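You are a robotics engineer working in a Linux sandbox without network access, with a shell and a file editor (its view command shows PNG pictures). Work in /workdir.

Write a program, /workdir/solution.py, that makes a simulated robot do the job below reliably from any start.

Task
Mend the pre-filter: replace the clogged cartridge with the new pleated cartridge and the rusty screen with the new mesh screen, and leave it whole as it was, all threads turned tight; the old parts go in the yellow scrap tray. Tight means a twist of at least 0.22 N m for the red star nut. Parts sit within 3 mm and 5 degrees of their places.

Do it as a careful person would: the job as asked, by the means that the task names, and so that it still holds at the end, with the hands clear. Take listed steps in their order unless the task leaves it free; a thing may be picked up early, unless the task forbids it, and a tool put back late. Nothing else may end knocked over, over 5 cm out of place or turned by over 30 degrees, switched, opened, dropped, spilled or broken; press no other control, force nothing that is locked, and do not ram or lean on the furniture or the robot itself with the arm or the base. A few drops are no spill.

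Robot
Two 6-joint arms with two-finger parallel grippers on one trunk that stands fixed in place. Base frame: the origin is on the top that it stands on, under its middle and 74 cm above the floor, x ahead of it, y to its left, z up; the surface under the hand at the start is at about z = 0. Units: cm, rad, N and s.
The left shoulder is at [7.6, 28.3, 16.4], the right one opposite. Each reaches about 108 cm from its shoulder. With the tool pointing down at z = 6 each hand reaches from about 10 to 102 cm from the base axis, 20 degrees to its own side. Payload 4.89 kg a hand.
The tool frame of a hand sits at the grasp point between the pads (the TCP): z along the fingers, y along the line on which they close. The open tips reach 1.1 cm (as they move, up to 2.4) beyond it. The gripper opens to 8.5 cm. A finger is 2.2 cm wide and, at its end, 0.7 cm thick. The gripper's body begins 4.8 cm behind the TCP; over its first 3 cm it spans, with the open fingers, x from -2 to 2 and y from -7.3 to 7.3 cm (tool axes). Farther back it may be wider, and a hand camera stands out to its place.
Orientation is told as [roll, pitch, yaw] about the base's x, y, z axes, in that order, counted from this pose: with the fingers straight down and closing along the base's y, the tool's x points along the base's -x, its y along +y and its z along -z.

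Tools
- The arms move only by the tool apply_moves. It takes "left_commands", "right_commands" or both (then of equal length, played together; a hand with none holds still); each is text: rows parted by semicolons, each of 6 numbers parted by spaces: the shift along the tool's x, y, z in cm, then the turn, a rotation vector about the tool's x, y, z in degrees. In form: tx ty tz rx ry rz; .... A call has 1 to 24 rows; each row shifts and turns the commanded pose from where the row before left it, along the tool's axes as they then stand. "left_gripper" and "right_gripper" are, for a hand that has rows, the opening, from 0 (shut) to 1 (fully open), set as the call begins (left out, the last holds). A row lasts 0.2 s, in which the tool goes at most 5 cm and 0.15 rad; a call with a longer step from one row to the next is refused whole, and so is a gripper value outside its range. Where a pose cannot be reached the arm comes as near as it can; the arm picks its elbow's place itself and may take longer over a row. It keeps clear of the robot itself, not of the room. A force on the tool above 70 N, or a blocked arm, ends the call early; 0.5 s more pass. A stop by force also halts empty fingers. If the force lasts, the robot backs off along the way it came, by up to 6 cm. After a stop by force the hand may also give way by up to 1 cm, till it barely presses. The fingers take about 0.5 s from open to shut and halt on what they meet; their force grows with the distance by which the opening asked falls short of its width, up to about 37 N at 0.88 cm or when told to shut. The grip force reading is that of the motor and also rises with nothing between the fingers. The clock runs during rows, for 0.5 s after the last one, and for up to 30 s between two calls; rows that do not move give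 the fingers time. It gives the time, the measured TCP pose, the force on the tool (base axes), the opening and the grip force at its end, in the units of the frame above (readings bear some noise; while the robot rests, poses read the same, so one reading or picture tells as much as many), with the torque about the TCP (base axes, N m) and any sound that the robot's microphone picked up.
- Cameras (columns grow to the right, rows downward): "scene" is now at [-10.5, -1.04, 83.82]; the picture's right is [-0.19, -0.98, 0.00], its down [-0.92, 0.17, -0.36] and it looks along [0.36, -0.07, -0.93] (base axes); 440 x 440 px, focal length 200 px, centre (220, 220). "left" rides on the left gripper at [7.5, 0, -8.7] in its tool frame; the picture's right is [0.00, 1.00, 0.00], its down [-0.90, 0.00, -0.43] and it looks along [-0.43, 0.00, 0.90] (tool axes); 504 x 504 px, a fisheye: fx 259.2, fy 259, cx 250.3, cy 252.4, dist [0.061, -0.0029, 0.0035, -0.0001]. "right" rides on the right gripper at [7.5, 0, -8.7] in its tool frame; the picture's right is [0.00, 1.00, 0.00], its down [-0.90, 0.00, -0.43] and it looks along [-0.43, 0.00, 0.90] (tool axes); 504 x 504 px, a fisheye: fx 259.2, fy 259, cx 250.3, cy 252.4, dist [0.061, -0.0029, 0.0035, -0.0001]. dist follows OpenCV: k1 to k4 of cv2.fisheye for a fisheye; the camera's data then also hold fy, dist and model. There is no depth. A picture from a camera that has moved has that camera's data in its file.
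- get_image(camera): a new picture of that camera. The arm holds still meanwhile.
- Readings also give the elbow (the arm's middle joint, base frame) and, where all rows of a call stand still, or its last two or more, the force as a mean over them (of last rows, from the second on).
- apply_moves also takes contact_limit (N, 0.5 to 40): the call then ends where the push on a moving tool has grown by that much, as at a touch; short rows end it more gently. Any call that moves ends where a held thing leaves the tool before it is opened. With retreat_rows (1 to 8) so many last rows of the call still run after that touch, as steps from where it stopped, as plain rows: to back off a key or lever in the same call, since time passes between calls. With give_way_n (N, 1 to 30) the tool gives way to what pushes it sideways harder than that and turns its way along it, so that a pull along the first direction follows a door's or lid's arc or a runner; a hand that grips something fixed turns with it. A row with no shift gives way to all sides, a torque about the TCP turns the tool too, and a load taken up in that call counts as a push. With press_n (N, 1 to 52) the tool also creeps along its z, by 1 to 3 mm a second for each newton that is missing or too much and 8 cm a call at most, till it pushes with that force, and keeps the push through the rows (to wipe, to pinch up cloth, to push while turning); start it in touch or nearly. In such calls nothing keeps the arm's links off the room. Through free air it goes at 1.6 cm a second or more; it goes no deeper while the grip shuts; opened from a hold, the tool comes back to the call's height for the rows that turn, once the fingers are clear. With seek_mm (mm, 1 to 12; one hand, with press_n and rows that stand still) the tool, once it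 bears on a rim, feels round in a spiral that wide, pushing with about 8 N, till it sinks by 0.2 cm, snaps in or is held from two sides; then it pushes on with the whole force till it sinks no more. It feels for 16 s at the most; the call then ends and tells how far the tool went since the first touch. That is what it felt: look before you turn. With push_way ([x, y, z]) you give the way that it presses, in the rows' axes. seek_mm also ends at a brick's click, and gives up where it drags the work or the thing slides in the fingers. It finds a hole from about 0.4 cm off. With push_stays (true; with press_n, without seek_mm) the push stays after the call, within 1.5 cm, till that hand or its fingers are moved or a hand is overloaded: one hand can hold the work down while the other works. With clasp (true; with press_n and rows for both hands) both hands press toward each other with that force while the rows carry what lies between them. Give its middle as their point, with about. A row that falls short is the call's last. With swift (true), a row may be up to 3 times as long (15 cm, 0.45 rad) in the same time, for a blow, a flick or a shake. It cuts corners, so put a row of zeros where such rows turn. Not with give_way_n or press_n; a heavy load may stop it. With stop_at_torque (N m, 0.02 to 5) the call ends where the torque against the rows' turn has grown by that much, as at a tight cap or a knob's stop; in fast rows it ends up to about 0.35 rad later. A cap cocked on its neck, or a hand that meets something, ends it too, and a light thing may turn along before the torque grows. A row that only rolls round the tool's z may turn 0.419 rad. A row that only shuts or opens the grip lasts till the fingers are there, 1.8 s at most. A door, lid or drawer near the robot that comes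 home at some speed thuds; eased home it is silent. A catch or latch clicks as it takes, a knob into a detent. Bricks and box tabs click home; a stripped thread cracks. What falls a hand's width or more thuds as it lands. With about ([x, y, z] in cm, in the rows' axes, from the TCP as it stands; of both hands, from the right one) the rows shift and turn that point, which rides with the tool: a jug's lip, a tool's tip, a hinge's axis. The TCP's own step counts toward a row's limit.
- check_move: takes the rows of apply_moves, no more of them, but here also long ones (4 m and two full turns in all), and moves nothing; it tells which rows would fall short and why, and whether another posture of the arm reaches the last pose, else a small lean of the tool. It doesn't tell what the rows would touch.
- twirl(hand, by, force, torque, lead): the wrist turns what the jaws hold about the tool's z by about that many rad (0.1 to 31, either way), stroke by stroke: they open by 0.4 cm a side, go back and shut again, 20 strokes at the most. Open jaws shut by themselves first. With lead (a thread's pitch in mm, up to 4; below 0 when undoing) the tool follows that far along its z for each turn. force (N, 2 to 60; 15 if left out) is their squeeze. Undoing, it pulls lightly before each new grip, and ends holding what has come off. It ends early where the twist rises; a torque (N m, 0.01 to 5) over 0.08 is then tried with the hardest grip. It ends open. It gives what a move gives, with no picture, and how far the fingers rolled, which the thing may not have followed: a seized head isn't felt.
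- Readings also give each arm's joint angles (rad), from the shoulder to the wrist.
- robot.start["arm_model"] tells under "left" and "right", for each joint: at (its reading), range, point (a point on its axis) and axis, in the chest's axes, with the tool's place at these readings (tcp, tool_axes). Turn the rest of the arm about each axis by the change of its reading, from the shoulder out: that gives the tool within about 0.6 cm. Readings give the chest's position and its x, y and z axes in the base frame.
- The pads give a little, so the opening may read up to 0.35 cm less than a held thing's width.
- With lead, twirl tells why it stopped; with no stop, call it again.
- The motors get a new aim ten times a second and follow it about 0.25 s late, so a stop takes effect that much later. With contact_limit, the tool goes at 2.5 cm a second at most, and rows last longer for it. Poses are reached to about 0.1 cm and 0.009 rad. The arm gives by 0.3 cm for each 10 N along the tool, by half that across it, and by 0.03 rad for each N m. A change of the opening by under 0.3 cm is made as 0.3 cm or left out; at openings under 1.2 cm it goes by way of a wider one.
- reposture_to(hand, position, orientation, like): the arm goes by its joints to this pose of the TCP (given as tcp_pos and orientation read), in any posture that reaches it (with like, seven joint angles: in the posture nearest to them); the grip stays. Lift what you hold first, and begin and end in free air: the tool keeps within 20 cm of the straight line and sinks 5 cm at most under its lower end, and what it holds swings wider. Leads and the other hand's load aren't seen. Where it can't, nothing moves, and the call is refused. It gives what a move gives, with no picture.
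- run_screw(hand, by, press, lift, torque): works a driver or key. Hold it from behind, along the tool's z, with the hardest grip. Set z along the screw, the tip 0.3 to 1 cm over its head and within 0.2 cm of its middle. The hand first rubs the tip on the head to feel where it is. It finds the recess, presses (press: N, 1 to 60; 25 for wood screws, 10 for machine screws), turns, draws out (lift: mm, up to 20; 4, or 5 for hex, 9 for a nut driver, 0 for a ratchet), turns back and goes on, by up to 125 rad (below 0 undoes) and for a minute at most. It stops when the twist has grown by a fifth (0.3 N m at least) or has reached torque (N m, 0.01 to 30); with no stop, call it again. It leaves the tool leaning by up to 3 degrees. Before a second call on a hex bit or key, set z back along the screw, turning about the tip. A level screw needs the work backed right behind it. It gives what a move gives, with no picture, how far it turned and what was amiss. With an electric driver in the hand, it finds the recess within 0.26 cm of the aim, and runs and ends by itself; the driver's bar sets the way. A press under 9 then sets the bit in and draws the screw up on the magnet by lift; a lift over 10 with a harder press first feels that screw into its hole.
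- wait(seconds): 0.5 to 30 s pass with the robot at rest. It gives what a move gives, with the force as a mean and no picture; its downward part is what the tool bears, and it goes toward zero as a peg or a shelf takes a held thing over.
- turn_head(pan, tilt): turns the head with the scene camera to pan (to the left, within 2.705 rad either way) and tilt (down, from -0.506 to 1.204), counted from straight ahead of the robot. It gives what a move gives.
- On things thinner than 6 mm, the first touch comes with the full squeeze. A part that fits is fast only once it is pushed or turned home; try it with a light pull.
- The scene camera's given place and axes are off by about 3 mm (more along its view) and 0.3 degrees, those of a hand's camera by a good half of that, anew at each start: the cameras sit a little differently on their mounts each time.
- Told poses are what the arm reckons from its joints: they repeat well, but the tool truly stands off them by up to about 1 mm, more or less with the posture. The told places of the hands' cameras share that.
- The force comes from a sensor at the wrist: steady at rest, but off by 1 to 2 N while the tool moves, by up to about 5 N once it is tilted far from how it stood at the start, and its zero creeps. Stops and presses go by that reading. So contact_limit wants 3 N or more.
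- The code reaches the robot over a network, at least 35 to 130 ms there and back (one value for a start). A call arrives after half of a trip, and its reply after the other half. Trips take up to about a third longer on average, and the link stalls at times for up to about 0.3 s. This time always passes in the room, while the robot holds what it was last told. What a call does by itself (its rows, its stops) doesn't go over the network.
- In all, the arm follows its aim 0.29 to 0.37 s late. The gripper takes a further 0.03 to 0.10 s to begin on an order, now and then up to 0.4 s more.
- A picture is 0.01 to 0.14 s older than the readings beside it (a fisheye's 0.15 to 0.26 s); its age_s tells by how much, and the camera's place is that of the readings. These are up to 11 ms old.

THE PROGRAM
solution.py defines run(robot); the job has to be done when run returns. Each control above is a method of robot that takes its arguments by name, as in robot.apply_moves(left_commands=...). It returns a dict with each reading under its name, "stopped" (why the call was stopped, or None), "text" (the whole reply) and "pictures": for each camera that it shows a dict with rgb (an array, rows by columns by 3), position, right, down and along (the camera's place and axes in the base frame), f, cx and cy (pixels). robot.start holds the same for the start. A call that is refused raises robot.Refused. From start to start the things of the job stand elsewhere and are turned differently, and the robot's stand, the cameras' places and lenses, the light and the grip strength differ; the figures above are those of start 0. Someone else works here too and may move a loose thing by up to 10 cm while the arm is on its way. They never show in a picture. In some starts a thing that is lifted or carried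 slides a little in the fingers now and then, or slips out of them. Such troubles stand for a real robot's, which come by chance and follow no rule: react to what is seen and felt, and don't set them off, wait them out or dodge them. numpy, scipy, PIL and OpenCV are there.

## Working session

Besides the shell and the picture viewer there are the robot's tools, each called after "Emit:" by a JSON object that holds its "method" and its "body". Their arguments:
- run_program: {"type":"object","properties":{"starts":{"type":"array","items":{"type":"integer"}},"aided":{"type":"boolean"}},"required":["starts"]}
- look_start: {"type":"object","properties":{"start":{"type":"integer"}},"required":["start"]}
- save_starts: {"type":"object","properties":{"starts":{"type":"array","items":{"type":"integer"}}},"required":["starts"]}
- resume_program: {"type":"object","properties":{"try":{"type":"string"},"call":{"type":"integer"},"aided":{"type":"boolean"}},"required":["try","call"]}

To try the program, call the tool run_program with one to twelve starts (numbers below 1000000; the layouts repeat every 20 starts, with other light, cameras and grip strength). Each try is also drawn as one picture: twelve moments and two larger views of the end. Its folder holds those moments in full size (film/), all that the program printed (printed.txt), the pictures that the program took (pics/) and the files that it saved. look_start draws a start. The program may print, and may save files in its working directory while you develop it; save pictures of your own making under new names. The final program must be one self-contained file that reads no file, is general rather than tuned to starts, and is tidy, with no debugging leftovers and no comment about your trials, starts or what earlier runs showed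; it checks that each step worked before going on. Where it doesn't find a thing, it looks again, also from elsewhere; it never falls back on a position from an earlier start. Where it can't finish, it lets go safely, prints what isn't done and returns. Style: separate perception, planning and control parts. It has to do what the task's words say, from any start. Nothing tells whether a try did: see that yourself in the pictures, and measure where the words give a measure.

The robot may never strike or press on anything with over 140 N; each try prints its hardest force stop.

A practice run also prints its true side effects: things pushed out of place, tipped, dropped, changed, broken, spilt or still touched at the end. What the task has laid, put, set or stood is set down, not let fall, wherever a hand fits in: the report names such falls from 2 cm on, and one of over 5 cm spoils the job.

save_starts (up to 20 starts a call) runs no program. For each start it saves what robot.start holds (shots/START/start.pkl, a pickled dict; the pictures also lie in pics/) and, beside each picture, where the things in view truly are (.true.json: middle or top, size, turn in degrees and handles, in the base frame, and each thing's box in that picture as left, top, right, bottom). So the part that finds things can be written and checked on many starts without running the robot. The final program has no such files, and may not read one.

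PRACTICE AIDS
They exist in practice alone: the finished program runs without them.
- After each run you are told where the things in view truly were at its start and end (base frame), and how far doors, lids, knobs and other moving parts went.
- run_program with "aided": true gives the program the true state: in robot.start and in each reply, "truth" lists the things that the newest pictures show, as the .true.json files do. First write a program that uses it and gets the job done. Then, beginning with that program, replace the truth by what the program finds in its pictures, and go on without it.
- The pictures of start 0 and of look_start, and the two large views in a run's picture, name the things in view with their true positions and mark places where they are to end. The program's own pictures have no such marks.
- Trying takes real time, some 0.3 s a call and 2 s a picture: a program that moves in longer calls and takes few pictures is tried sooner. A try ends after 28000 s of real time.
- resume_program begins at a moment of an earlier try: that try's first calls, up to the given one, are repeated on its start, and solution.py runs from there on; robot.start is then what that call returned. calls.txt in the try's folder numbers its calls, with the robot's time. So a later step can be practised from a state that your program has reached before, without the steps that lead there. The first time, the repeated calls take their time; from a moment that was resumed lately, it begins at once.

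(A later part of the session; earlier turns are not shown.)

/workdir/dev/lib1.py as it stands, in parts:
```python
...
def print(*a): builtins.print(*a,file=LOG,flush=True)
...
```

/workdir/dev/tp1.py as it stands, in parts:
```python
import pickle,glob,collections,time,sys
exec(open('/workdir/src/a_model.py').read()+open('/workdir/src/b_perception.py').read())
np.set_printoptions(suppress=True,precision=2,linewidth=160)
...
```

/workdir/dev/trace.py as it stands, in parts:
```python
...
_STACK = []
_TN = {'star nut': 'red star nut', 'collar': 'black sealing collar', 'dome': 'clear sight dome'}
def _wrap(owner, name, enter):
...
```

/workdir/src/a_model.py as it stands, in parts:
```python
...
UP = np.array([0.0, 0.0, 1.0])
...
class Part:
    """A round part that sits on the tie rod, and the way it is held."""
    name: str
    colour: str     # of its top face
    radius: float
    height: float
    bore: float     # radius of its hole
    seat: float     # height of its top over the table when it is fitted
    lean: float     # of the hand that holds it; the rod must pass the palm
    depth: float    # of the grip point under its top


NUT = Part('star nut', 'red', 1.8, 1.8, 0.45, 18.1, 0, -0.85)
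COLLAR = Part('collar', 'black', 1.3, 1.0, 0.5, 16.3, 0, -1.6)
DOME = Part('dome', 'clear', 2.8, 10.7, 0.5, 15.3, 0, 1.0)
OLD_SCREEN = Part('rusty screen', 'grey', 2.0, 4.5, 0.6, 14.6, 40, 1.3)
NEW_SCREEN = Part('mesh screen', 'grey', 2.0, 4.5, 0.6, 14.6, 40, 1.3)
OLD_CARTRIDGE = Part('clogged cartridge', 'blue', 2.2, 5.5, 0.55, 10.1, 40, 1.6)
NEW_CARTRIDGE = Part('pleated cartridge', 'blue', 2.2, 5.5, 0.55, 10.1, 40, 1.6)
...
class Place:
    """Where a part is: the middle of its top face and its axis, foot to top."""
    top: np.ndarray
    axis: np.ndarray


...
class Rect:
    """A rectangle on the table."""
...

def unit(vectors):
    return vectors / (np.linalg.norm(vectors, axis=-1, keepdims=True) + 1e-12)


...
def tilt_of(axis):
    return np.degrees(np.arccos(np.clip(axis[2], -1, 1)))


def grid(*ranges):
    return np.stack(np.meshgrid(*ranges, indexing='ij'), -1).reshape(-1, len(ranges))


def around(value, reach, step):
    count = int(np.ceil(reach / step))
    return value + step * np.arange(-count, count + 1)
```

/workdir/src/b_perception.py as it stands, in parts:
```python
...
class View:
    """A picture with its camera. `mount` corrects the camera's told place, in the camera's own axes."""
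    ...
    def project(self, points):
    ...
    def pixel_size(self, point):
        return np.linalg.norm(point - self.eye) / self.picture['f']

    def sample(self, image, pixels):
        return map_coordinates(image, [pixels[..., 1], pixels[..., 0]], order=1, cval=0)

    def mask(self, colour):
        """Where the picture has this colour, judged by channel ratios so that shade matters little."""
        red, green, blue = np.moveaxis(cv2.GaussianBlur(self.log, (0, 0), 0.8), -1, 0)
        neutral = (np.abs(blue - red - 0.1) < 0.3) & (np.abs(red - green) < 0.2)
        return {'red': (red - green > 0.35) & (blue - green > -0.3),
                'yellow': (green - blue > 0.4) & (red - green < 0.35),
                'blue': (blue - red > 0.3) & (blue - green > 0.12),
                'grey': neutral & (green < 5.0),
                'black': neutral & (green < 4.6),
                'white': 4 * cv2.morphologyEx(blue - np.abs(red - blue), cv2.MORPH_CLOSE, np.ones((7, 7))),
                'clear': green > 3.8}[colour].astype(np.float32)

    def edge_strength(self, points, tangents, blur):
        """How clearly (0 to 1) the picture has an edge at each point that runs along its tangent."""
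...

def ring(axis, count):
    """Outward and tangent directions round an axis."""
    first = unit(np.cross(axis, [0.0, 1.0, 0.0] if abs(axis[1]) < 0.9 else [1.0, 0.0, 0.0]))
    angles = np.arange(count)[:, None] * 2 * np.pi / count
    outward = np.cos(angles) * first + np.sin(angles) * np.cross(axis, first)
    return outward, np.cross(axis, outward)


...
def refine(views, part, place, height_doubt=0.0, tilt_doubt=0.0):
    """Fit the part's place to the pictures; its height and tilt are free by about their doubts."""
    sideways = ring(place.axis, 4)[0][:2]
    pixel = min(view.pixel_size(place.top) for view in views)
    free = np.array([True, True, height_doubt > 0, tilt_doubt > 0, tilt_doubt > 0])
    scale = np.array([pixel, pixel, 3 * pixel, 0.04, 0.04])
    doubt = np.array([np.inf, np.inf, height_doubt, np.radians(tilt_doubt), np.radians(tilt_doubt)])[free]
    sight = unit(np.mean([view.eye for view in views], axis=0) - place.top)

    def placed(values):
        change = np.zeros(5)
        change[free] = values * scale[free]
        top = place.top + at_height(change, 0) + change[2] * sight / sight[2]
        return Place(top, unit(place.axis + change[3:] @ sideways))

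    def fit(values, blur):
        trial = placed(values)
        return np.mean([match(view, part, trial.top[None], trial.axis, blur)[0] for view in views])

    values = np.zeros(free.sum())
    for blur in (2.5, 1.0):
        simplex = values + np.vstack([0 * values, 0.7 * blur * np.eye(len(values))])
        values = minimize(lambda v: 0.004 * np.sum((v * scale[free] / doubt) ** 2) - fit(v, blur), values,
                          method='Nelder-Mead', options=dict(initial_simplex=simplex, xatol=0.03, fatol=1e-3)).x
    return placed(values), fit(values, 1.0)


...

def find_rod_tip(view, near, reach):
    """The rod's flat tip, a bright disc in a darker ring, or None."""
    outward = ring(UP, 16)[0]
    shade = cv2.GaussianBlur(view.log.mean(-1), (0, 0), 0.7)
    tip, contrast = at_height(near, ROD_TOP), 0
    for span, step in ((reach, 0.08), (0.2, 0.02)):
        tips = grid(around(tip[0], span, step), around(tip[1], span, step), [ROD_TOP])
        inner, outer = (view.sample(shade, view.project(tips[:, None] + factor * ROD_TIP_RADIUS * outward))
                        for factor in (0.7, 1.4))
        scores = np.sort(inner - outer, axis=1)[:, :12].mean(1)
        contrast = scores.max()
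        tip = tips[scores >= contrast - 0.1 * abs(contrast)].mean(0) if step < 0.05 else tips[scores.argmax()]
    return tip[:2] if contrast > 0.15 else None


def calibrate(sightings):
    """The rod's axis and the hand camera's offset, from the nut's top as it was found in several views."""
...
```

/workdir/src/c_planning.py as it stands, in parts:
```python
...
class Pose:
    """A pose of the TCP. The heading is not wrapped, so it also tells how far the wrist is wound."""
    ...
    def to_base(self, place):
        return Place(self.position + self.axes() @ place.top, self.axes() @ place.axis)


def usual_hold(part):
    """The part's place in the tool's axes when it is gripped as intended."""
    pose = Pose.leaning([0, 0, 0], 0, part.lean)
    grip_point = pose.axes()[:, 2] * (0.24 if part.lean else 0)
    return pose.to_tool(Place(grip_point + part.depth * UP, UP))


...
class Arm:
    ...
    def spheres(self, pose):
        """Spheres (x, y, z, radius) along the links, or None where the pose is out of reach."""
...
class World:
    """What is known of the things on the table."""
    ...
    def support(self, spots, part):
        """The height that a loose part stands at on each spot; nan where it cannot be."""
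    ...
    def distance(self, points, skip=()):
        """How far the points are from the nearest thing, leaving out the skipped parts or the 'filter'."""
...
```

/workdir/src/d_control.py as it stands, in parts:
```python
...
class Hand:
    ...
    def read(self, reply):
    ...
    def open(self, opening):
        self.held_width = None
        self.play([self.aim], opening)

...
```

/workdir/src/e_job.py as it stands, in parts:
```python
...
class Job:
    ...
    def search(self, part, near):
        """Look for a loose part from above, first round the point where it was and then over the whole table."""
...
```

View /workdir/v/a.png

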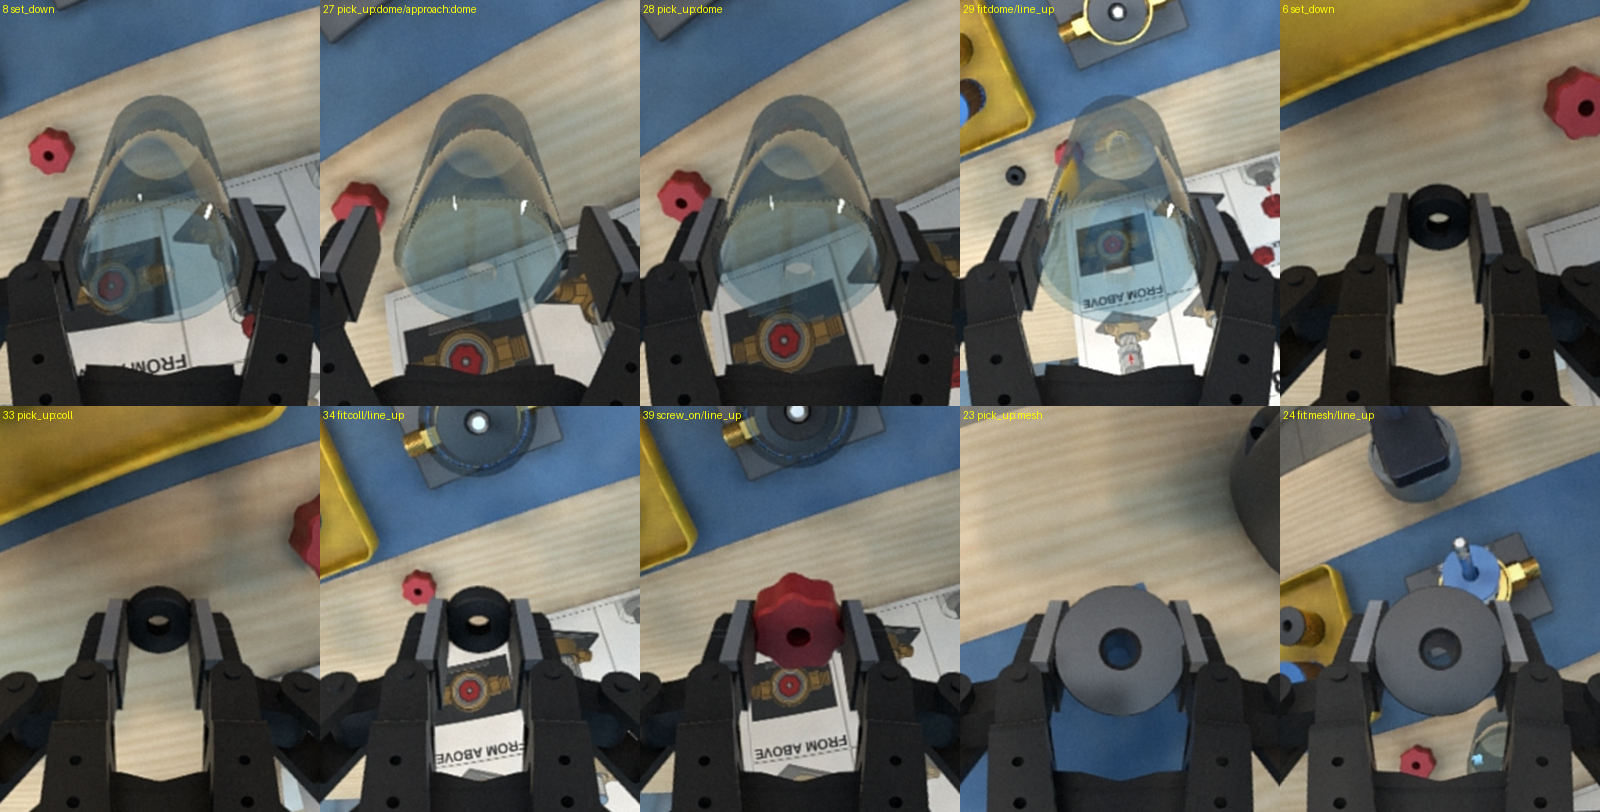

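```bash
cd /workdir; cat dev/tq1.py | head -8; grep -n "find_leaflet\|find_board\|find_tray" runs/009_start22/log.txt runs/009_start37/log.txt | cut -c1-150; awk '/> pick_up pleated/,/> fit pleated/' runs/009_start22/log.txt | cut -c1-170; python - <<'EOF'
import pickle,glob
import numpy as np
np.set_printoptions(suppress=True,precision=2,linewidth=200)
exec(''.join(open(f).read() for f in sorted(glob.glob('/workdir/src/[a-d]_*.py'))))
for run,st in (('009_start22',2),('009_start37',17)):
    S=pickle.load(open(f'/workdir/runs/{run}/shots.pkl','rb'))
    start=pickle.load(open(f'/workdir/shots/{st}/start.pkl','rb'))
    arm=Arm(start)
    for i in range(13,19):
        p=S[i]['pic']; ax=np.array([p['right'],p['down'],p['along']]).T
        C=np.array([[0,1,0],[-0.9,0,-0.43],[-0.43,0,0.9]]).T; C/=np.linalg.norm(C,axis=0)
        T=ax@C.T; pos=np.array(p['position'])-T@[7.5,0,-8.7]
        pose=Pose.of(pos,Rotation.from_matrix(T@DOWN),-20)
        lf=[t for s in S[:i+1] for t in s['truth'] if 'leaflet' in t['name']]
        l0=lf[0]
        w=World(Rect(np.array([17,0]),0,BOARD_HALF),Rect(np.array([17,-19]),0,TRAY_HALF),Rect(np.array(l0['centre'][:2])-[2,0],l0['yaw']+90,LEAFLET_HALF),np.array([17,0]),[],{})
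        L=arm.spheres(pose); d=w.distance(L[:,:3])-L[:,3]; k=d.argmin()
        print(run,i,pos,round(pose.heading),np.degrees(pose.swing).round(),'gap %.1f'%d[k],k,len(L),L[k],lf[-1]['centre'],lf[-1]['yaw'])
EOF
```

```text
import glob,pickle,time
exec(''.join(open(f).read() for f in sorted(glob.glob('/workdir/src/[a-e]_*.py'))))
np.set_printoptions(suppress=True,precision=2,linewidth=160)
st=pickle.load(open('/workdir/shots/3/start.pkl','rb'))
class R: start=st
h=Hand(R,'left'); print(h.pose,h.winding,Hand(R,'right').pose,Hand(R,'right').winding)
arm=Arm(st); S=pickle.load(open('/workdir/runs/007_start11/shots.pkl','rb'))
for i in (2,4,25,35,42):
runs/009_start22/log.txt:6:  = find_board [V-1,V0] -> [R([17.27  0.65] 0.3),0.5773225] 
runs/009_start22/log.txt:7:  = find_tray [V-1,V0] -> [R([ 17.35 -18.65] 0.9),0.81785256] 
runs/009_start22/log.txt:8:  = find_leaflet [V-1,V0] -> [R([46.35  5.5 ] -2.0),0.73067296] 
runs/009_start37/log.txt:6:  = find_board [V-1,V0] -> [R([16.89  0.31] -0.4),0.5295208] 
runs/009_start37/log.txt:7:  = find_tray [V-1,V0] -> [R([ 16.65 -18.93] -0.3),0.8129793] 
runs/009_start37/log.txt:8:  = find_leaflet [V-1,V0] -> [R([47.39  4.54] 3.8),0.8590293] 
> pick_up pleated cartridge
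> come_over P([ 1.03  0.   -0.99] [ 0.64  0.   -0.77]) [P([28.87 22.65  5.39] [-0.16 -0.1   0.98])] 8.60 6.40 [pleated cartridge]
> travel [Q([27.86 21.88 12.46] h-19 [ 8.3 33.2  2.5])] 6.40
   #133 t245 appl{gripper: 0.75} p[27.9,21.82,12.62] F[-1.2,-0.5,-0.6] Tz-0.04 w6.40  
> approach pleated cartridge Q([29.24 22.74  4.02] h-19 [ 8.3 33.2  2.5])
   #134 shot 13
  = find_upright V13 pleated cartridge -> P([28.82 22.72  5.23] [-0.04 -0.05  1.  ]) TRUE [28.1, 22.7, 3.2] top5.9 tilt13
> sidestep
   #136 t247 appl p[30.57,29.22,12.67] F[-1.0,-0.9,-0.9] Tz-0.09 w6.40  
   #137 shot 14
  = find_upright V14 pleated cartridge -> P([28.75 22.49  5.23] [0.02 0.14 0.99]) TRUE [28.1, 22.7, 3.2] top5.9 tilt13
   #138 t250 appl p[29.72,22.58,8.96] F[-1.5,-0.4,-0.7] Tz-0.04 w6.40  
   #139 shot 15
  = find_upright V15 pleated cartridge -> P([28.74 22.69  5.67] [ 0.06 -0.03  1.  ]) TRUE [28.1, 22.7, 3.2] top5.9 tilt13
   #140 t253 appl{contact_limit: 5.0} p[28.97,22.55,4.45] F[-0.8,-0.5,-0.5] Tz-0.02 w6.40  
   #141 shot 16
  = find_upright V16 pleated cartridge -> P([28.74 22.68  5.6 ] [ 0.05 -0.04  1.  ]) TRUE [28.1, 22.7, 3.2] top5.9 tilt13
   #142 t255 appl p[28.89,22.55,4.36] F[-1.3,-0.6,-0.8] Tz-0.06 w6.40  
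   #143 t257 appl p[28.77,22.73,4.35] F[-1.2,-0.5,-1.1] Tz-0.05 w6.40  
> grip pleated cartridge P([28.75 22.68  5.68] [ 0.06 -0.04  1.  ])
   #144 t259 appl{gripper: 0.0} p[28.79,22.72,4.26] F[-0.8,-0.5,-0.5] Tz-0.04 w4.37  
   #145 t260 appl p[28.77,22.75,6.26] F[-1.5,-0.5,-1.8] Tz-0.06 w4.37  
   #146 shot 17
  = find_held V17 pleated cartridge -> P([28.75 22.72  7.89] [0.05 0.01 1.  ]) TRUE [28.3, 22.9, 5.3] top8.0 tilt12
> fit pleated cartridge
009_start22 13 [27.94 21.78 12.65] -20 [ 9. 33.  3.] gap 10.7 47 48 [34.59 17.49 24.44  5.  ] [48.1, 5.3, 13.3] -91.0
009_start22 14 [30.63 29.21 12.7 ] -19 [ 9. 33.  3.] gap 8.5 46 47 [37.28 24.92 24.49  5.  ] [48.1, 5.3, 13.3] -91.0
009_start22 15 [29.79 22.58  8.95] -19 [-5. 51. -2.] gap -1.7 42 47 [49.49 17.38 25.42  5.  ] [49.0, 5.4, 13.3] -93.0
009_start22 16 [29.02 22.53  4.48] -20 [ 2. 42.  1.] gap 1.1 42 47 [45.41 16.09 23.88  5.  ] [49.0, 5.4, 13.3] -93.0
009_start22 17 [28.81 22.71  6.29] -19 [ 1. 44.  0.] gap 1.1 42 47 [45.99 16.28 25.    5.  ] [49.0, 5.4, 13.3] -93.0
009_start22 18 [22.57 -1.44 23.62] -20 [ 3. 42.  1.] gap 15.3 46 47 [31.38 -5.17 34.11  5.  ] [49.0, 5.4, 13.3] -93.0
009_start37 13 [27.41 18.18 12.39] -20 [ 3. 31.  1.] gap 11.4 47 48 [34.17 15.07 24.48  5.  ] [49.4, 4.8, 13.3] -86.0
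009_start37 14 [30.13 25.74 12.38] -20 [ 3. 31.  1.] gap 8.6 47 48 [36.88 22.64 24.48  5.  ] [49.4, 4.8, 13.3] -86.0
009_start37 15 [28.05 18.05  8.78] -20 [ 4. 33.  1.] gap 8.7 47 48 [35.08 14.68 20.65  5.  ] [49.4, 4.8, 13.3] -86.0
009_start37 16 [28.49 18.22  3.84] -20 [ 1. 39.  0.] gap 3.1 42 47 [43.89 12.44 24.23  5.  ] [49.4, 4.8, 13.3] -86.0
009_start37 17 [28.36 18.28  6.17] -19 [-4. 51. -2.] gap -1.3 42 47 [47.97 12.78 22.64  5.  ] [51.2, 5.1, 13.3] -88.0
009_start37 18 [22.34 -1.37 23.81] -20 [-0. 40. -0.] gap 15.4 46 47 [30.94 -4.46 34.68  5.  ] [51.2, 5.1, 13.3] -88.0
```

```bash
cd /workdir; python - <<'EOF'
import pickle,glob
import numpy as np
from PIL import Image, ImageDraw
exec(''.join(open(f).read() for f in sorted(glob.glob('/workdir/src/[a-d]_*.py'))))
W=Image.new('RGB',(4*380,3*290))
for k,st in enumerate(range(12)):
    s=pickle.load(open(f'/workdir/shots/{st}/start.pkl','rb'))
    v=View(s['pictures']['scene'])
    xs=np.linspace(90,-25,290); ys=np.linspace(75,-75,380)
    P=grid(xs,ys,[0.0]); px=v.project(P).reshape(290,380,2).astype(np.float32)
    im=Image.fromarray(cv2.remap(s['pictures']['scene']['rgb'],px[...,0],px[...,1],cv2.INTER_LINEAR)); d=ImageDraw.Draw(im)
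    f=lambda x,y:((75-y)/150*380,(90-x)/115*290)
    d.rectangle([*f(60,45),*f(0,-45)],outline=(0,255,0))
    W.paste(im,((k%4)*380,(k//4)*290))
W.save('v/a.png')
EOF
```

```text
(no output)
```

View /workdir/v/a.png

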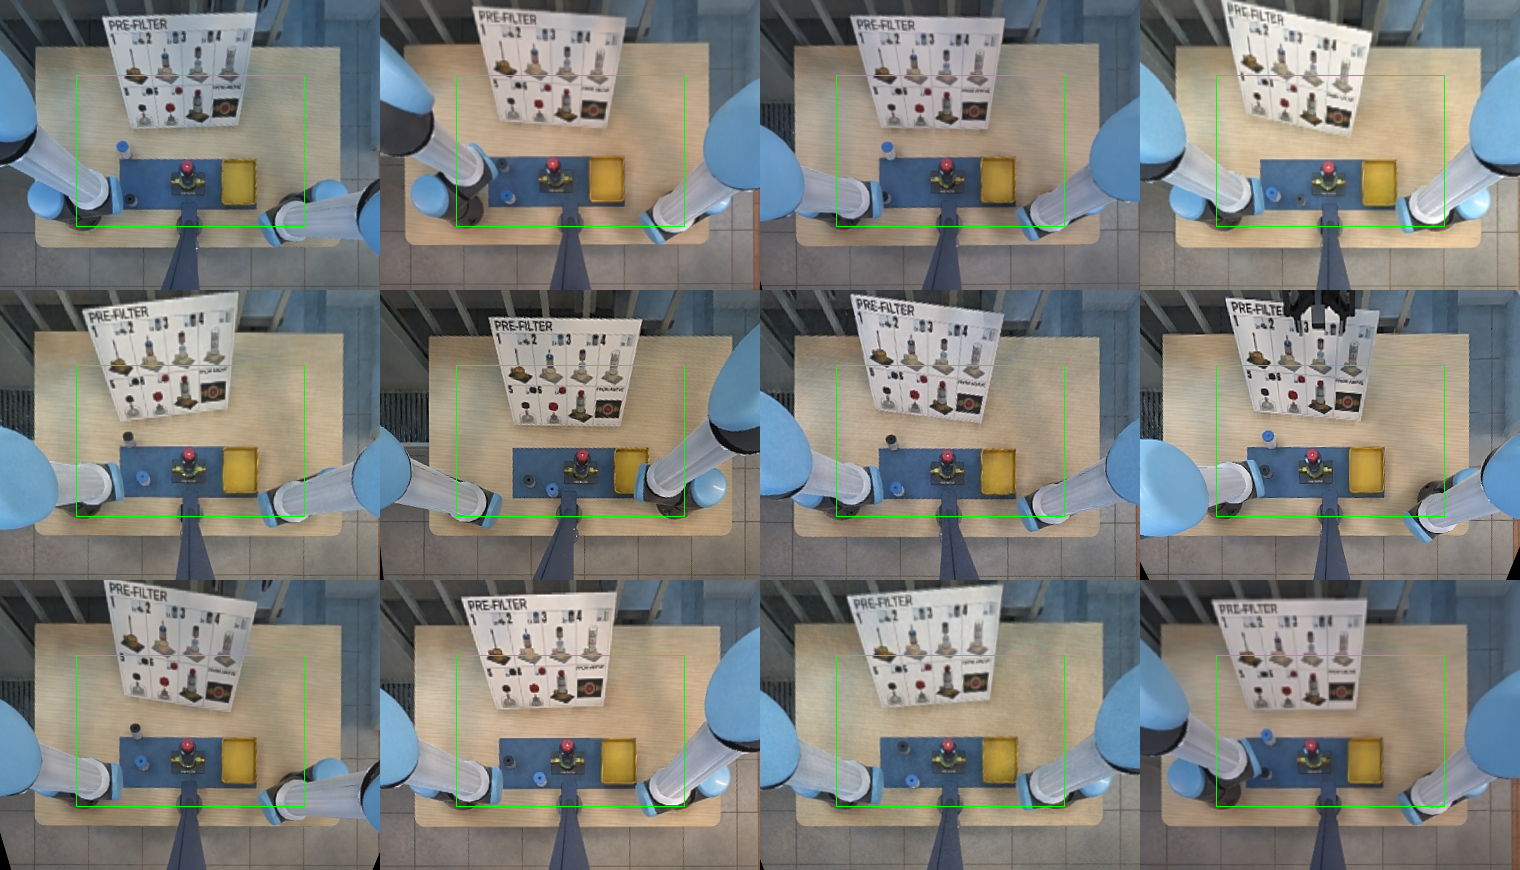

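```bash
cd /workdir; cp -r src src_v1; python - <<'EOF'
import re
s=open('src/b_perception.py').read()
a=s.index('def ring(axis, count):'); b=s.index('def find_rod_tip')
new='''def ring(axes, count):
    """Unit vectors all round each of the axes."""
    first = unit(np.cross(axes, [0.01, 0.9, 0.4]))[..., None, :]
    angles = np.arange(count)[:, None] * 2 * np.pi / count
    return np.cos(angles) * first + np.sin(angles) * np.cross(axes[..., None, :], first)


def outline(part, places, eye):
    """The edges that a part shows to the eye at each of many places: their points, tangents and weights."""
    top, axis = places.top[:, None], places.axis[:, None]
    over = dot(eye - top, axis)
    level = eye - top - over * axis
    outward = ring(places.axis, 36)
    tangent = np.cross(axis, outward)
    facing = np.clip(0.5 + 2 * (dot(level, outward) - part.radius) / part.radius, 0, 1)
    edges = []
    for centre, ahead in ((top, over), (top - part.height * axis, -over - part.height)):
        share = 1 - part.height / np.maximum(-ahead, part.height)
        crossing = (1 - share) * level + share * 0.5 * outward[:, ::2]
        through = np.clip(0.5 + 10 * (part.bore - length(crossing)), 0, 1) * (share > 0) * (part is not DOME)
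        bore = np.where(ahead > 0, part.bore, 0.5)
        edges += [(centre + part.radius * outward, tangent,
                   part.round * np.where(ahead > 0, 1 - facing * (1 - part.plain), facing)),
                  (centre + bore * outward[:, ::2], tangent[:, ::2], np.where(ahead > 0, part.plain, through))]
    cosine = np.minimum(part.radius / (length(level) + 1e-9), 1)
    drops = np.linspace(0.1, 0.9, 8)[:, None] * part.height * axis
    shown = np.minimum(part.height * length(np.cross(unit(eye - top), axis)) / part.radius, 2.5) * 0.7
    for side in (-1, 1):
        flank = cosine * unit(level) + side * np.sqrt(1 - cosine ** 2) * np.cross(axis, unit(level))
        edges.append((top + part.radius * flank - drops, axis, part.round * (cosine < 0.9) * shown))
    return [np.concatenate(column, axis=1) for column in zip(*(np.broadcast_arrays(*edge) for edge in edges))]


def match(view, part, places, blur):
    """The evidence for each of the places: edges along the part's outline count for it, missing ones against."""
    scores = []
    for first in range(0, len(places.top), 2000):
        points, tangents, weights = outline(part, places[first:first + 2000], view.eye)
        scores.append(((view.edge_strength(points, tangents, blur) - 0.3) * weights[..., 0]).sum(1))
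    return np.concatenate(scores) / (36 * part.round + 18 * part.plain)


def colour_share(view, part, places):
    """The share of the top face that has the part's colour, for each of the places."""
    face = places.top[:, None] + (0.4 * part.bore + 0.55 * part.radius) * ring(places.axis, 10)
    return view.sample(view.mask(part.colour), view.project(face)).mean(1)


def climb(view, part, placed, steps, doubts):
    """Fit the few values that `placed` turns into places; each is zero at first and free by about its doubt."""
    values = np.zeros(len(steps))
    offsets = grid(*len(steps) * [[0, -1, 1]]) * steps
    for blur, scale in ((2.5, 2.0), (1.5, 1.0), (1.0, 0.5), (1.0, 0.2)):
        for _ in range(8):
            trials = values + scale * offsets
            scores = match(view, part, placed(trials), blur)
            best = np.argmax(scores - 0.005 * np.sum((trials / doubts) ** 2, axis=1))
            values = trials[best]
            if best == 0:
                break
    return placed(values[None])[0], scores[best]


def refine(view, part, place):
    """Fit a resting part's place to the picture: (place, score)."""
    sight = unit(view.eye - place.top)
    pixel = view.pixel_size(place.top)
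    middle = place.top - place.axis * part.height / 2
    standing = place.axis[2] > 0.7

    def placed(values):
        shifts = values[:, :2] @ np.eye(3)[:2] + values[:, 2:3] * sight / sight[2]
        if standing:
            return Place(place.top + shifts, np.tile(place.axis, (len(values), 1)))
        axes = Rotation.from_euler('z', values[:, 3:], degrees=True).apply(place.axis)
        return Place(middle + shifts + axes * part.height / 2, axes)

    count = 3 if standing else 4
    return climb(view, part, placed, [pixel, pixel, 0.12, 2.0][:count], [np.inf, np.inf, 0.15, np.inf][:count])


def candidates(view, part, places, count):
    """The best few distinct places among the given ones."""
    share = colour_share(view, part, places)
    places, share = places[share > 0.55], share[share > 0.55]
    if not len(share):
        return []
    scores = share * (match(view, part, places, 2.5) + 0.3)
    best = []
    while len(best) < count and scores.max() > 0:
        best.append(places[scores.argmax()])
        scores[length(places.top - best[-1].top)[:, 0] < part.radius] = 0
    return best


def find_upright(view, part, near, reach, support):
    """The part standing within `reach` of a point, or None. `support` gives the height that it stands at."""
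    step = max(2 * view.pixel_size(near), reach / 70)
    spots = grid(around(near[0], reach, step), around(near[1], reach, step))
    spots = spots[np.linalg.norm(spots - near[:2], axis=1) < reach + step]
    heights = support(spots, part)
    tops = np.column_stack([spots, heights + part.height])[np.isfinite(heights)]
    fits = [refine(view, part, guess) for guess in candidates(view, part, Place(tops, np.tile(UP, (len(tops), 1))), 3)]
    place, score = max(fits, key=lambda fit: fit[1], default=(None, 0))
    return place, score


def find_held(view, part, expected):
    """The part in the fingers, which may have slid down or swung since it was last seen: (place, score)."""
    across = view.axes[0]
    ahead = unit(np.cross(across, UP))

    def placed(values):
        axes = Rotation.from_rotvec(np.radians(values[:, 2:]) * across).apply(expected.axis)
        return Place(expected.top - values[:, :1] * UP + values[:, 1:2] * ahead, axes)

    tall = part.height > 2
    doubts = np.array([1.0, 0.15 if not part.lean else 0.5, 12.0 if tall else 1.0])
    guesses = grid(np.arange(-0.3, 2.5, 0.15), around(0, 0.6, 0.15), around(0, 20 * tall, 2.0))
    guess = guesses[np.argmax(match(view, part, placed(guesses), 1.5) - 0.005 * np.sum((guesses / doubts) ** 2, axis=1))]
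    return climb(view, part, lambda values: placed(guess + values), [0.05, 0.03, 0.7], doubts)


'''
s=s[:a]+new+s[b:]
s=s.replace("outward = ring(UP, 16)[0]","outward = ring(UP, 16)")
s=s.replace("""        red, green, blue = np.moveaxis(cv2.GaussianBlur(self.log, (0, 0), 0.8), -1, 0)""","""        red, green, blue = np.moveaxis(cv2.GaussianBlur(self.log, (0, 0), 0.8), -1, 0)""")
open('src/b_perception.py','w').write(s)
s=open('src/a_model.py').read()
s=s.replace("""    depth: float    # of the grip point under its top
""","""    depth: float    # of the grip point under its top
    round: float = 1.0      # how far its outer edges follow a circle
    plain: float = 1.0      # how plainly the edges inside its silhouette show
""")
s=s.replace("18.1, 0, -0.85)","18.1, 0, -0.85, round=0.3)").replace("16.3, 0, -1.6)","16.3, 0, -1.6, plain=0.2)").replace("15.3, 0, 1.0)","15.3, 0, 1.0, plain=0.3)")
s=s.replace('''    """Where a part is: the middle of its top face and its axis, foot to top."""
    top: np.ndarray
    axis: np.ndarray
''','''    """Where a part is: the middle of its top face and its axis, foot to top. It may hold many places, row by row."""
    top: np.ndarray
    axis: np.ndarray

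    def __getitem__(self, rows):
        return Place(self.top[rows], self.axis[rows])
''')
s=s.replace('''def unit(vectors):
    return vectors / (np.linalg.norm(vectors, axis=-1, keepdims=True) + 1e-12)
''','''def dot(first, second):
    return (first * second).sum(-1, keepdims=True)


def length(vectors):
    return np.linalg.norm(vectors, axis=-1, keepdims=True)


def unit(vectors):
    return vectors / (length(vectors) + 1e-12)
''')
open('src/a_model.py','w').write(s)
EOF
cat > dev/off.py <<'EOF'
import glob,pickle,time,sys,re
exec(''.join(open(f).read() for f in sorted(glob.glob('/workdir/src/[a-e]_*.py'))))
np.set_printoptions(suppress=True,precision=2,linewidth=200)
TN={'star nut':'red star nut','collar':'black sealing collar','dome':'clear sight dome'}
PARTS=[NUT,COLLAR,DOME,OLD_SCREEN,NEW_SCREEN,OLD_CARTRIDGE,NEW_CARTRIDGE]
def load(run): return pickle.load(open(f'/workdir/runs/{run}/shots.pkl','rb'))
def pose_of(p):
    ax=np.array([p['right'],p['down'],p['along']]).T
    C=np.array([[0,1,0],[-0.9,0,-0.43],[-0.43,0,0.9]]).T; C=C/np.linalg.norm(C,axis=0)
    T=ax@C.T; return Pose.of(np.array(p['position'])-T@[7.5,0,-8.7],Rotation.from_matrix(T@DOWN),-20)
def true(shot,part):
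    return next((t for t in shot['truth'] or [] if t['name']==TN.get(part.name,part.name)),None)
def mount_of(run):
    m=re.search(r'= calibrate.*,\[(.*?)\]\]',open(f'/workdir/runs/{run}/log.txt').read()); return np.array(m.group(1).split(),float)
def draw(view,part,place,img,scale,col=(0,255,0)):
    p,t,w=outline(part,place[None],view.eye)
    for (u,v),k in zip(view.project(p[0]),w[0,:,0]):
        if k>0.1: cv2.circle(img,(int((u+.5)*scale),int((v+.5)*scale)),1,col,-1)
def tile(view,part,place,size=260,text=''):
    img=cv2.resize(view.picture['rgb'],None,fx=3,fy=3,interpolation=cv2.INTER_CUBIC); draw(view,part,place,img,3)
    px=view.project(outline(part,place[None],view.eye)[0][0])*3; c=(px.min(0)+px.max(0))/2; r=max((px.max(0)-px.min(0)).max()*0.7,60)
    M=np.array([[size/2/r,0,size/2-c[0]*size/2/r],[0,size/2/r,size/2-c[1]*size/2/r]])
    out=cv2.warpAffine(img,M,(size,size),flags=cv2.INTER_AREA); cv2.putText(out,text,(2,12),0,0.42,(255,255,0),1); return out
def sheet(tiles,cols=6):
    tiles=tiles+[tiles[0]*0]*(-len(tiles)%cols)
    cv2.imwrite('/workdir/v/a.png',np.vstack([np.hstack(tiles[i:i+cols]) for i in range(0,len(tiles),cols)])[...,::-1])
EOF
cat > dev/th.py <<'EOF'
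exec(open('/workdir/dev/off.py').read())
order={4:NUT,6:COLLAR,8:DOME,10:OLD_SCREEN,12:OLD_CARTRIDGE}
cases=[(r,i,p) for r in ('009_start22','009_start26','009_start37') for i,p in order.items()]
cases+=[('009_start22',i,p) for i,p in {17:NEW_CARTRIDGE,18:NEW_CARTRIDGE,23:NEW_SCREEN,24:NEW_SCREEN,28:DOME,29:DOME,33:COLLAR,34:COLLAR,38:NUT,39:NUT}.items()]
cases+=[(r,i,NEW_CARTRIDGE) for r in ('009_start31','009_start37') for i in (17,18)]
tiles=[]
for r,i,part in cases:
    S=load(r)
    if i>=len(S): continue
    v=View(S[i]['pic'],mount_of(r)); pose=pose_of(S[i]['pic']); e=pose.to_base(usual_hold(part)); t0=time.time()
    pl,sc=find_held(v,part,e); t=true(S[i],part); mid=pl.top-pl.axis*part.height/2
    print(r[-2:],i,part.name[:8],'score %.2f'%sc,'d',pl.top-e.top,'tilt %.1f'%tilt_of(pl.axis),'| err',t and mid-t['centre'],t and t['tilt'],'%.1fs'%(time.time()-t0))
    tiles.append(tile(v,part,pl,220,'%s %d'%(r[-2:],i)))
sheet(tiles,7)
EOF
python dev/th.py
```

```text
22 4 star nut score 0.38 d [ 0.55 -0.2  -1.12] tilt 0.2 | err [ 0.62 -0.17 -0.65] 1 0.2s
22 6 collar score 0.63 d [ 0.5  -0.19 -0.63] tilt 0.5 | err [ 0.52 -0.2  -0.59] 0 0.2s
22 8 dome score 0.35 d [-0.16  0.06  0.2 ] tilt 1.2 | err [ 0.01 -0.01  0.23] 0 0.5s
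22 10 rusty sc score 0.67 d [-0.08  0.03 -0.29] tilt 9.0 | err [ 0.   -0.05 -0.34] 9 0.4s
22 12 clogged  score 0.71 d [-0.11  0.07 -0.21] tilt 7.0 | err [ 0.03 -0.03 -0.14] 7 0.3s
26 4 star nut score 0.42 d [ 0.64 -0.23 -0.81] tilt 0.3 | err [ 0.6  -0.27 -0.86] 1 0.1s
26 6 collar score 0.57 d [ 0.54 -0.2  -0.74] tilt 0.1 | err [ 0.43 -0.21 -0.67] 0 0.1s
26 8 dome score 0.34 d [-0.17  0.06 -0.36] tilt 2.3 | err [-0.11  0.02 -0.41] 0 0.4s
37 4 star nut score 0.42 d [ 0.68 -0.24 -1.2 ] tilt 0.7 | err [ 0.67 -0.16 -0.9 ] 1 0.3s
37 6 collar score 0.60 d [ 0.47 -0.17 -0.61] tilt 0.3 | err [ 0.48 -0.17 -0.66] 0 0.2s
37 8 dome score 0.36 d [-0.26  0.15 -0.69] tilt 3.1 | err [-0.08  0.   -0.68] 0 0.5s
37 10 rusty sc score 0.60 d [ 0.01  0.   -0.28] tilt 9.9 | err [ 0.04  0.02 -0.22] 10 0.3s
37 12 clogged  score 0.71 d [-0.04  0.01 -0.07] tilt 8.5 | err [ 0.07 -0.01  0.02] 8 0.2s
22 17 pleated  score 0.55 d [ 0.01 -0.    0.14] tilt 7.1 | err [ 0.17 -0.04 -0.17] 12 0.2s
22 18 pleated  score 0.56 d [-0.09  0.03  0.21] tilt 12.0 | err [ 0.83 -0.31 -0.13] 10 0.2s
22 23 mesh scr score 0.44 d [-0.11  0.04 -0.24] tilt 2.8 | err [ 0.   -0.03 -0.4 ] 1 0.2s
22 24 mesh scr score 0.44 d [-0.12  0.04 -0.21] tilt 10.6 | err [ 0.06 -0.03 -0.28] 12 0.2s
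22 28 dome score 0.39 d [-0.3   0.17 -0.13] tilt 2.4 | err [ 0.04 -0.06 -0.12] 0 0.2s
22 29 dome score 0.31 d [-0.01  0.01 -0.24] tilt 0.2 | err [ 0.1   0.   -0.23] 0 0.3s
22 33 collar score 0.57 d [ 0.29 -0.1  -0.58] tilt 0.3 | err [ 0.41 -0.1  -0.57] 0 0.1s
22 34 collar score 0.57 d [ 0.32 -0.11 -0.64] tilt 0.6 | err [ 0.47 -0.17 -0.61] 0 0.1s
22 38 star nut score 0.40 d [ 0.42 -0.15 -0.9 ] tilt 0.3 | err [ 0.61 -0.2  -0.75] 0 0.1s
22 39 star nut score 0.43 d [ 0.45 -0.16 -0.93] tilt 1.0 | err [ 0.61 -0.18 -0.68] 1 0.1s
31 17 pleated  score 0.50 d [-0.13  0.05  0.17] tilt 7.7 | err [-0.   -0.01 -0.07] 8 0.3s
31 18 pleated  score 0.43 d [-0.06  0.02  0.25] tilt 11.3 | err [-0.01 -0.04 -0.01] 10 0.3s
37 17 pleated  score 0.30 d [ 0.29 -0.1  -1.54] tilt 6.0 | err [ 1.03 -0.21 -0.29] 21 0.2s
37 18 pleated  score 0.52 d [ 0.54 -0.2  -1.64] tilt 15.2 | err [ 1.02 -0.37 -0.26] 10 0.2s
```

View /workdir/v/a.png

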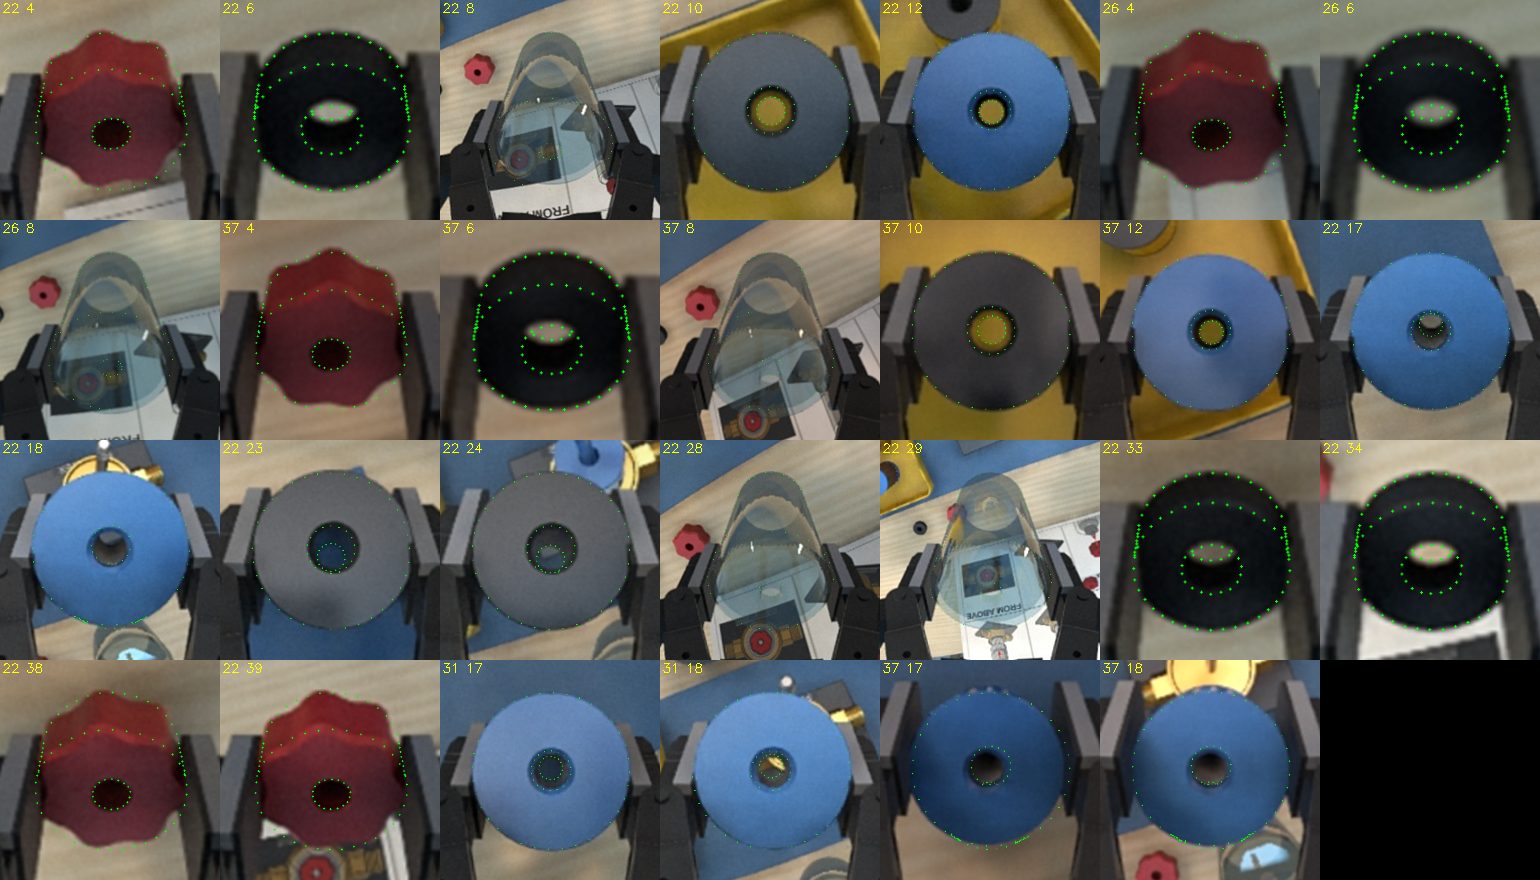

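```bash
cd /workdir; python - <<'EOF'
s=open('src/b_perception.py').read()
s=s.replace("def outline(part, places, eye):","def outline(part, places, view):").replace("shows to the eye at","shows to the camera at")
s=s.replace("""    top, axis = places.top[:, None], places.axis[:, None]
    over""","""    top, axis, eye = places.top[:, None], places.axis[:, None], view.eye
    over""")
s=s.replace("""    facing = np.clip(0.5 + 2 * (dot(level, outward) - part.radius) / part.radius, 0, 1)
""","""    side_pixels = (dot(level, outward) - part.radius) * part.height * view.picture['f'] / (length(eye - top) + part.height / 2) ** 2
    facing = np.clip(side_pixels / 3 - 0.5, 0, 1)
""")
s=s.replace("part.round * (cosine < 0.9) * shown","part.round * np.clip(6 - 7 * cosine, 0, 1) * shown")
s=s.replace("places[first:first + 2000], view.eye)","places[first:first + 2000], view)")
open('src/b_perception.py','w').write(s)
EOF
sed -i 's/place\[None\],view.eye)/place[None],view)/g' dev/off.py
cat > dev/tdim.py <<'EOF'
exec(open('/workdir/dev/off.py').read())
import dataclasses
runs=['009_start22','009_start25','009_start26','009_start31','009_start37']
for part in [NUT,COLLAR,DOME,OLD_SCREEN,NEW_SCREEN,OLD_CARTRIDGE,NEW_CARTRIDGE]:
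    res=[]
    for r in runs:
        for i,s in enumerate(load(r)):
            t=true(s,part)
            if not t or t['tilt']>1 or (part is not NUT and abs(t['centre'][0]-17)<1 and t['centre'][2]>6): continue
            v=View(s['pic'],mount_of(r)); top=np.array(t['centre'])+UP*part.height/2; px=v.project(top)
            if np.linalg.norm(top-v.eye)>17 or abs(px[0]-250)>30 or px[1]>340: continue
            def f(x):
                p=dataclasses.replace(part,radius=x[2],bore=x[3])
                return -match(v,p,Place((top+[x[0],x[1],0])[None],UP[None]),1.0)[0]
            best=min((minimize(f,[0,0,part.radius*k,part.bore*j],method='Nelder-Mead',options=dict(initial_simplex=np.array([0,0,part.radius*k,part.bore*j])+np.vstack([np.zeros(4),0.06*np.eye(4)]),xatol=.005,fatol=1e-3)) for k in (0.94,1) for j in (0.85,1.05)),key=lambda o:o.fun)
            res.append([*best.x,-best.fun])
    res=np.array(res)
    if len(res): print(part.name,len(res),'median',np.round(np.median(res,0),3),'sd',res.std(0))
print({t['name']:t['size'] for s in load('009_start22') for t in s['truth']})
EOF
python dev/tdim.py; grep -h "gripper: 0.0" runs/009_start22/log.txt | sed 's/.* w//' | tr '\n' ' '
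```

```text
star nut 24 median [ 0.04 -0.    1.63  0.43  0.49] sd [0.06 0.03 0.05 0.03 0.13]
collar 9 median [ 0.07 -0.03  1.21  0.49  0.59] sd [0.05 0.04 0.02 0.05 0.04]
dome 9 median [-0.09  0.09  2.71  0.34  0.34] sd [0.06 0.05 0.02 0.12 0.05]
mesh screen 4 median [ 0.05 -0.03  1.97  0.64  0.53] sd [0.02 0.04 0.01 0.07 0.09]
clogged cartridge 1 median [0.07 0.06 2.19 0.45 0.75] sd [0. 0. 0. 0. 0.]
pleated cartridge 2 median [0.07 0.   2.18 0.45 0.49] sd [0.   0.01 0.   0.01 0.01]
{'pleated cartridge': [4.4, 4.4, 5.5], 'mesh screen': [4.0, 4.0, 4.5], 'clear sight dome': [5.6, 5.6, 10.7], 'red star nut': [3.6, 3.6, 1.8], 'clogged cartridge': [4.4, 4.4, 5.5], 'rusty screen': [4.0, 4.0, 4.5], 'scrap tray': [12.4, 16.4], 'pre-filter leaflet': [42.0, 19.3, 26.5], 'brass pre-filter head': [13.0, 9.0, 17.1], 'blue service board': [54.0, 20.0, 0.6], 'yellow scrap tray': [13.0, 17.0, 3.0], 'black sealing collar': [2.6, 2.6, 1.0]}
3.49   3.44   3.53   3.59   3.59   3.57   3.44   3.32   2.44   5.52   3.93   4.33   4.37   3.89   5.56   2.39   3.32   3.44   3.53   3.57   3.59   3.57   3.49   3.44   3.32   
```

```bash
cd /workdir; python - <<'EOF'
s=open('src/a_model.py').read()
s=s.replace("'red', 1.8, 1.8, 0.45","'red', 1.65, 1.8, 0.43").replace("'black', 1.3, 1.0, 0.5","'black', 1.21, 1.0, 0.49").replace("'clear', 2.8, 10.7, 0.5","'clear', 2.72, 10.7, 0.45")
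s=s.replace("'grey', 2.0, 4.5, 0.6","'grey', 1.96, 4.5, 0.62").replace("'blue', 2.2, 5.5, 0.55","'blue', 2.18, 5.5, 0.46")
open('src/a_model.py','w').write(s)
s=open('src/b_perception.py').read()
s=s.replace("share * 0.5 * outward[:, ::2]","share * part.bore * outward[:, ::2]").replace("        bore = np.where(ahead > 0, part.bore, 0.5)\n","").replace("centre + bore * outward","centre + part.bore * outward")
open('src/b_perception.py','w').write(s)
EOF
python dev/th.py
```

```text
22 4 star nut score 0.43 d [ 0.39 -0.14 -0.9 ] tilt 0.6 | err [ 0.45 -0.11 -0.44] 1 0.1s
22 6 collar score 0.63 d [ 0.09 -0.03 -0.01] tilt 0.8 | err [ 0.11 -0.05  0.03] 0 0.1s
22 8 dome score 0.33 d [ 0.23 -0.08 -0.27] tilt 1.6 | err [ 0.16 -0.07 -0.23] 0 0.2s
22 10 rusty sc score 0.68 d [-0.06  0.02 -0.1 ] tilt 8.4 | err [ 0.05 -0.07 -0.15] 9 0.2s
22 12 clogged  score 0.75 d [-0.06  0.03 -0.03] tilt 7.5 | err [ 0.07 -0.05  0.05] 7 0.2s
26 4 star nut score 0.45 d [ 0.24 -0.08 -0.26] tilt 0.2 | err [ 0.2  -0.13 -0.31] 1 0.1s
26 6 collar score 0.59 d [ 0.15 -0.05 -0.12] tilt 0.1 | err [ 0.04 -0.06 -0.05] 0 0.1s
26 8 dome score 0.32 d [ 0.43 -0.16 -0.27] tilt 2.3 | err [ 0.08 -0.05 -0.32] 0 0.3s
37 4 star nut score 0.44 d [ 0.25 -0.09 -0.58] tilt 0.9 | err [ 0.24 -0.   -0.28] 1 0.1s
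37 6 collar score 0.61 d [ 0.08 -0.03 -0.01] tilt 0.5 | err [ 0.09 -0.02 -0.07] 0 0.1s
37 8 dome score 0.36 d [-0.43  0.25 -0.45] tilt 3.2 | err [-0.25  0.1  -0.44] 0 0.3s
37 10 rusty sc score 0.66 d [-0.01 -0.   -0.12] tilt 10.4 | err [ 0.03  0.02 -0.06] 10 0.3s
37 12 clogged  score 0.74 d [-0.01  0.01 -0.01] tilt 8.1 | err [ 0.07 -0.01  0.09] 8 0.2s
22 17 pleated  score 0.55 d [ 0.01 -0.    0.25] tilt 6.5 | err [ 0.2  -0.05 -0.06] 12 0.3s
22 18 pleated  score 0.52 d [0.   0.   0.21] tilt 4.9 | err [ 0.22 -0.08 -0.18] 10 0.3s
22 23 mesh scr score 0.53 d [-0.09  0.03  0.12] tilt 6.3 | err [-0.13  0.02 -0.02] 1 0.3s
22 24 mesh scr score 0.40 d [-0.11  0.04 -0.16] tilt 10.0 | err [ 0.   -0.01 -0.24] 12 0.3s
22 28 dome score 0.40 d [-0.43  0.25  0.05] tilt 2.3 | err [-0.1   0.02  0.06] 0 0.3s
22 29 dome score 0.26 d [ 0.02 -0.01 -0.73] tilt 0.2 | err [ 0.1  -0.   -0.73] 0 0.3s
22 33 collar score 0.57 d [-0.05  0.02 -0.05] tilt 0.2 | err [ 0.08  0.02 -0.04] 0 0.1s
22 34 collar score 0.59 d [ 0.03 -0.01 -0.14] tilt 0.2 | err [ 0.18 -0.07 -0.12] 0 0.2s
22 38 star nut score 0.42 d [ 0.08 -0.03 -0.42] tilt 0.3 | err [ 0.27 -0.07 -0.27] 0 0.2s
22 39 star nut score 0.45 d [ 0.09 -0.03 -0.45] tilt 1.0 | err [ 0.25 -0.05 -0.19] 1 0.1s
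31 17 pleated  score 0.59 d [-0.11  0.04  0.27] tilt 7.7 | err [ 0.07 -0.04  0.03] 8 0.2s
31 18 pleated  score 0.45 d [-0.08  0.03  0.23] tilt 11.2 | err [-0.02 -0.03 -0.03] 10 0.2s
37 17 pleated  score 0.31 d [ 0.38 -0.13 -1.33] tilt 10.3 | err [ 0.49 -0.03 -0.05] 21 0.3s
37 18 pleated  score 0.52 d [ 0.58 -0.21 -1.38] tilt 1.4 | err [ 0.44 -0.16 -0.09] 10 0.4s
```

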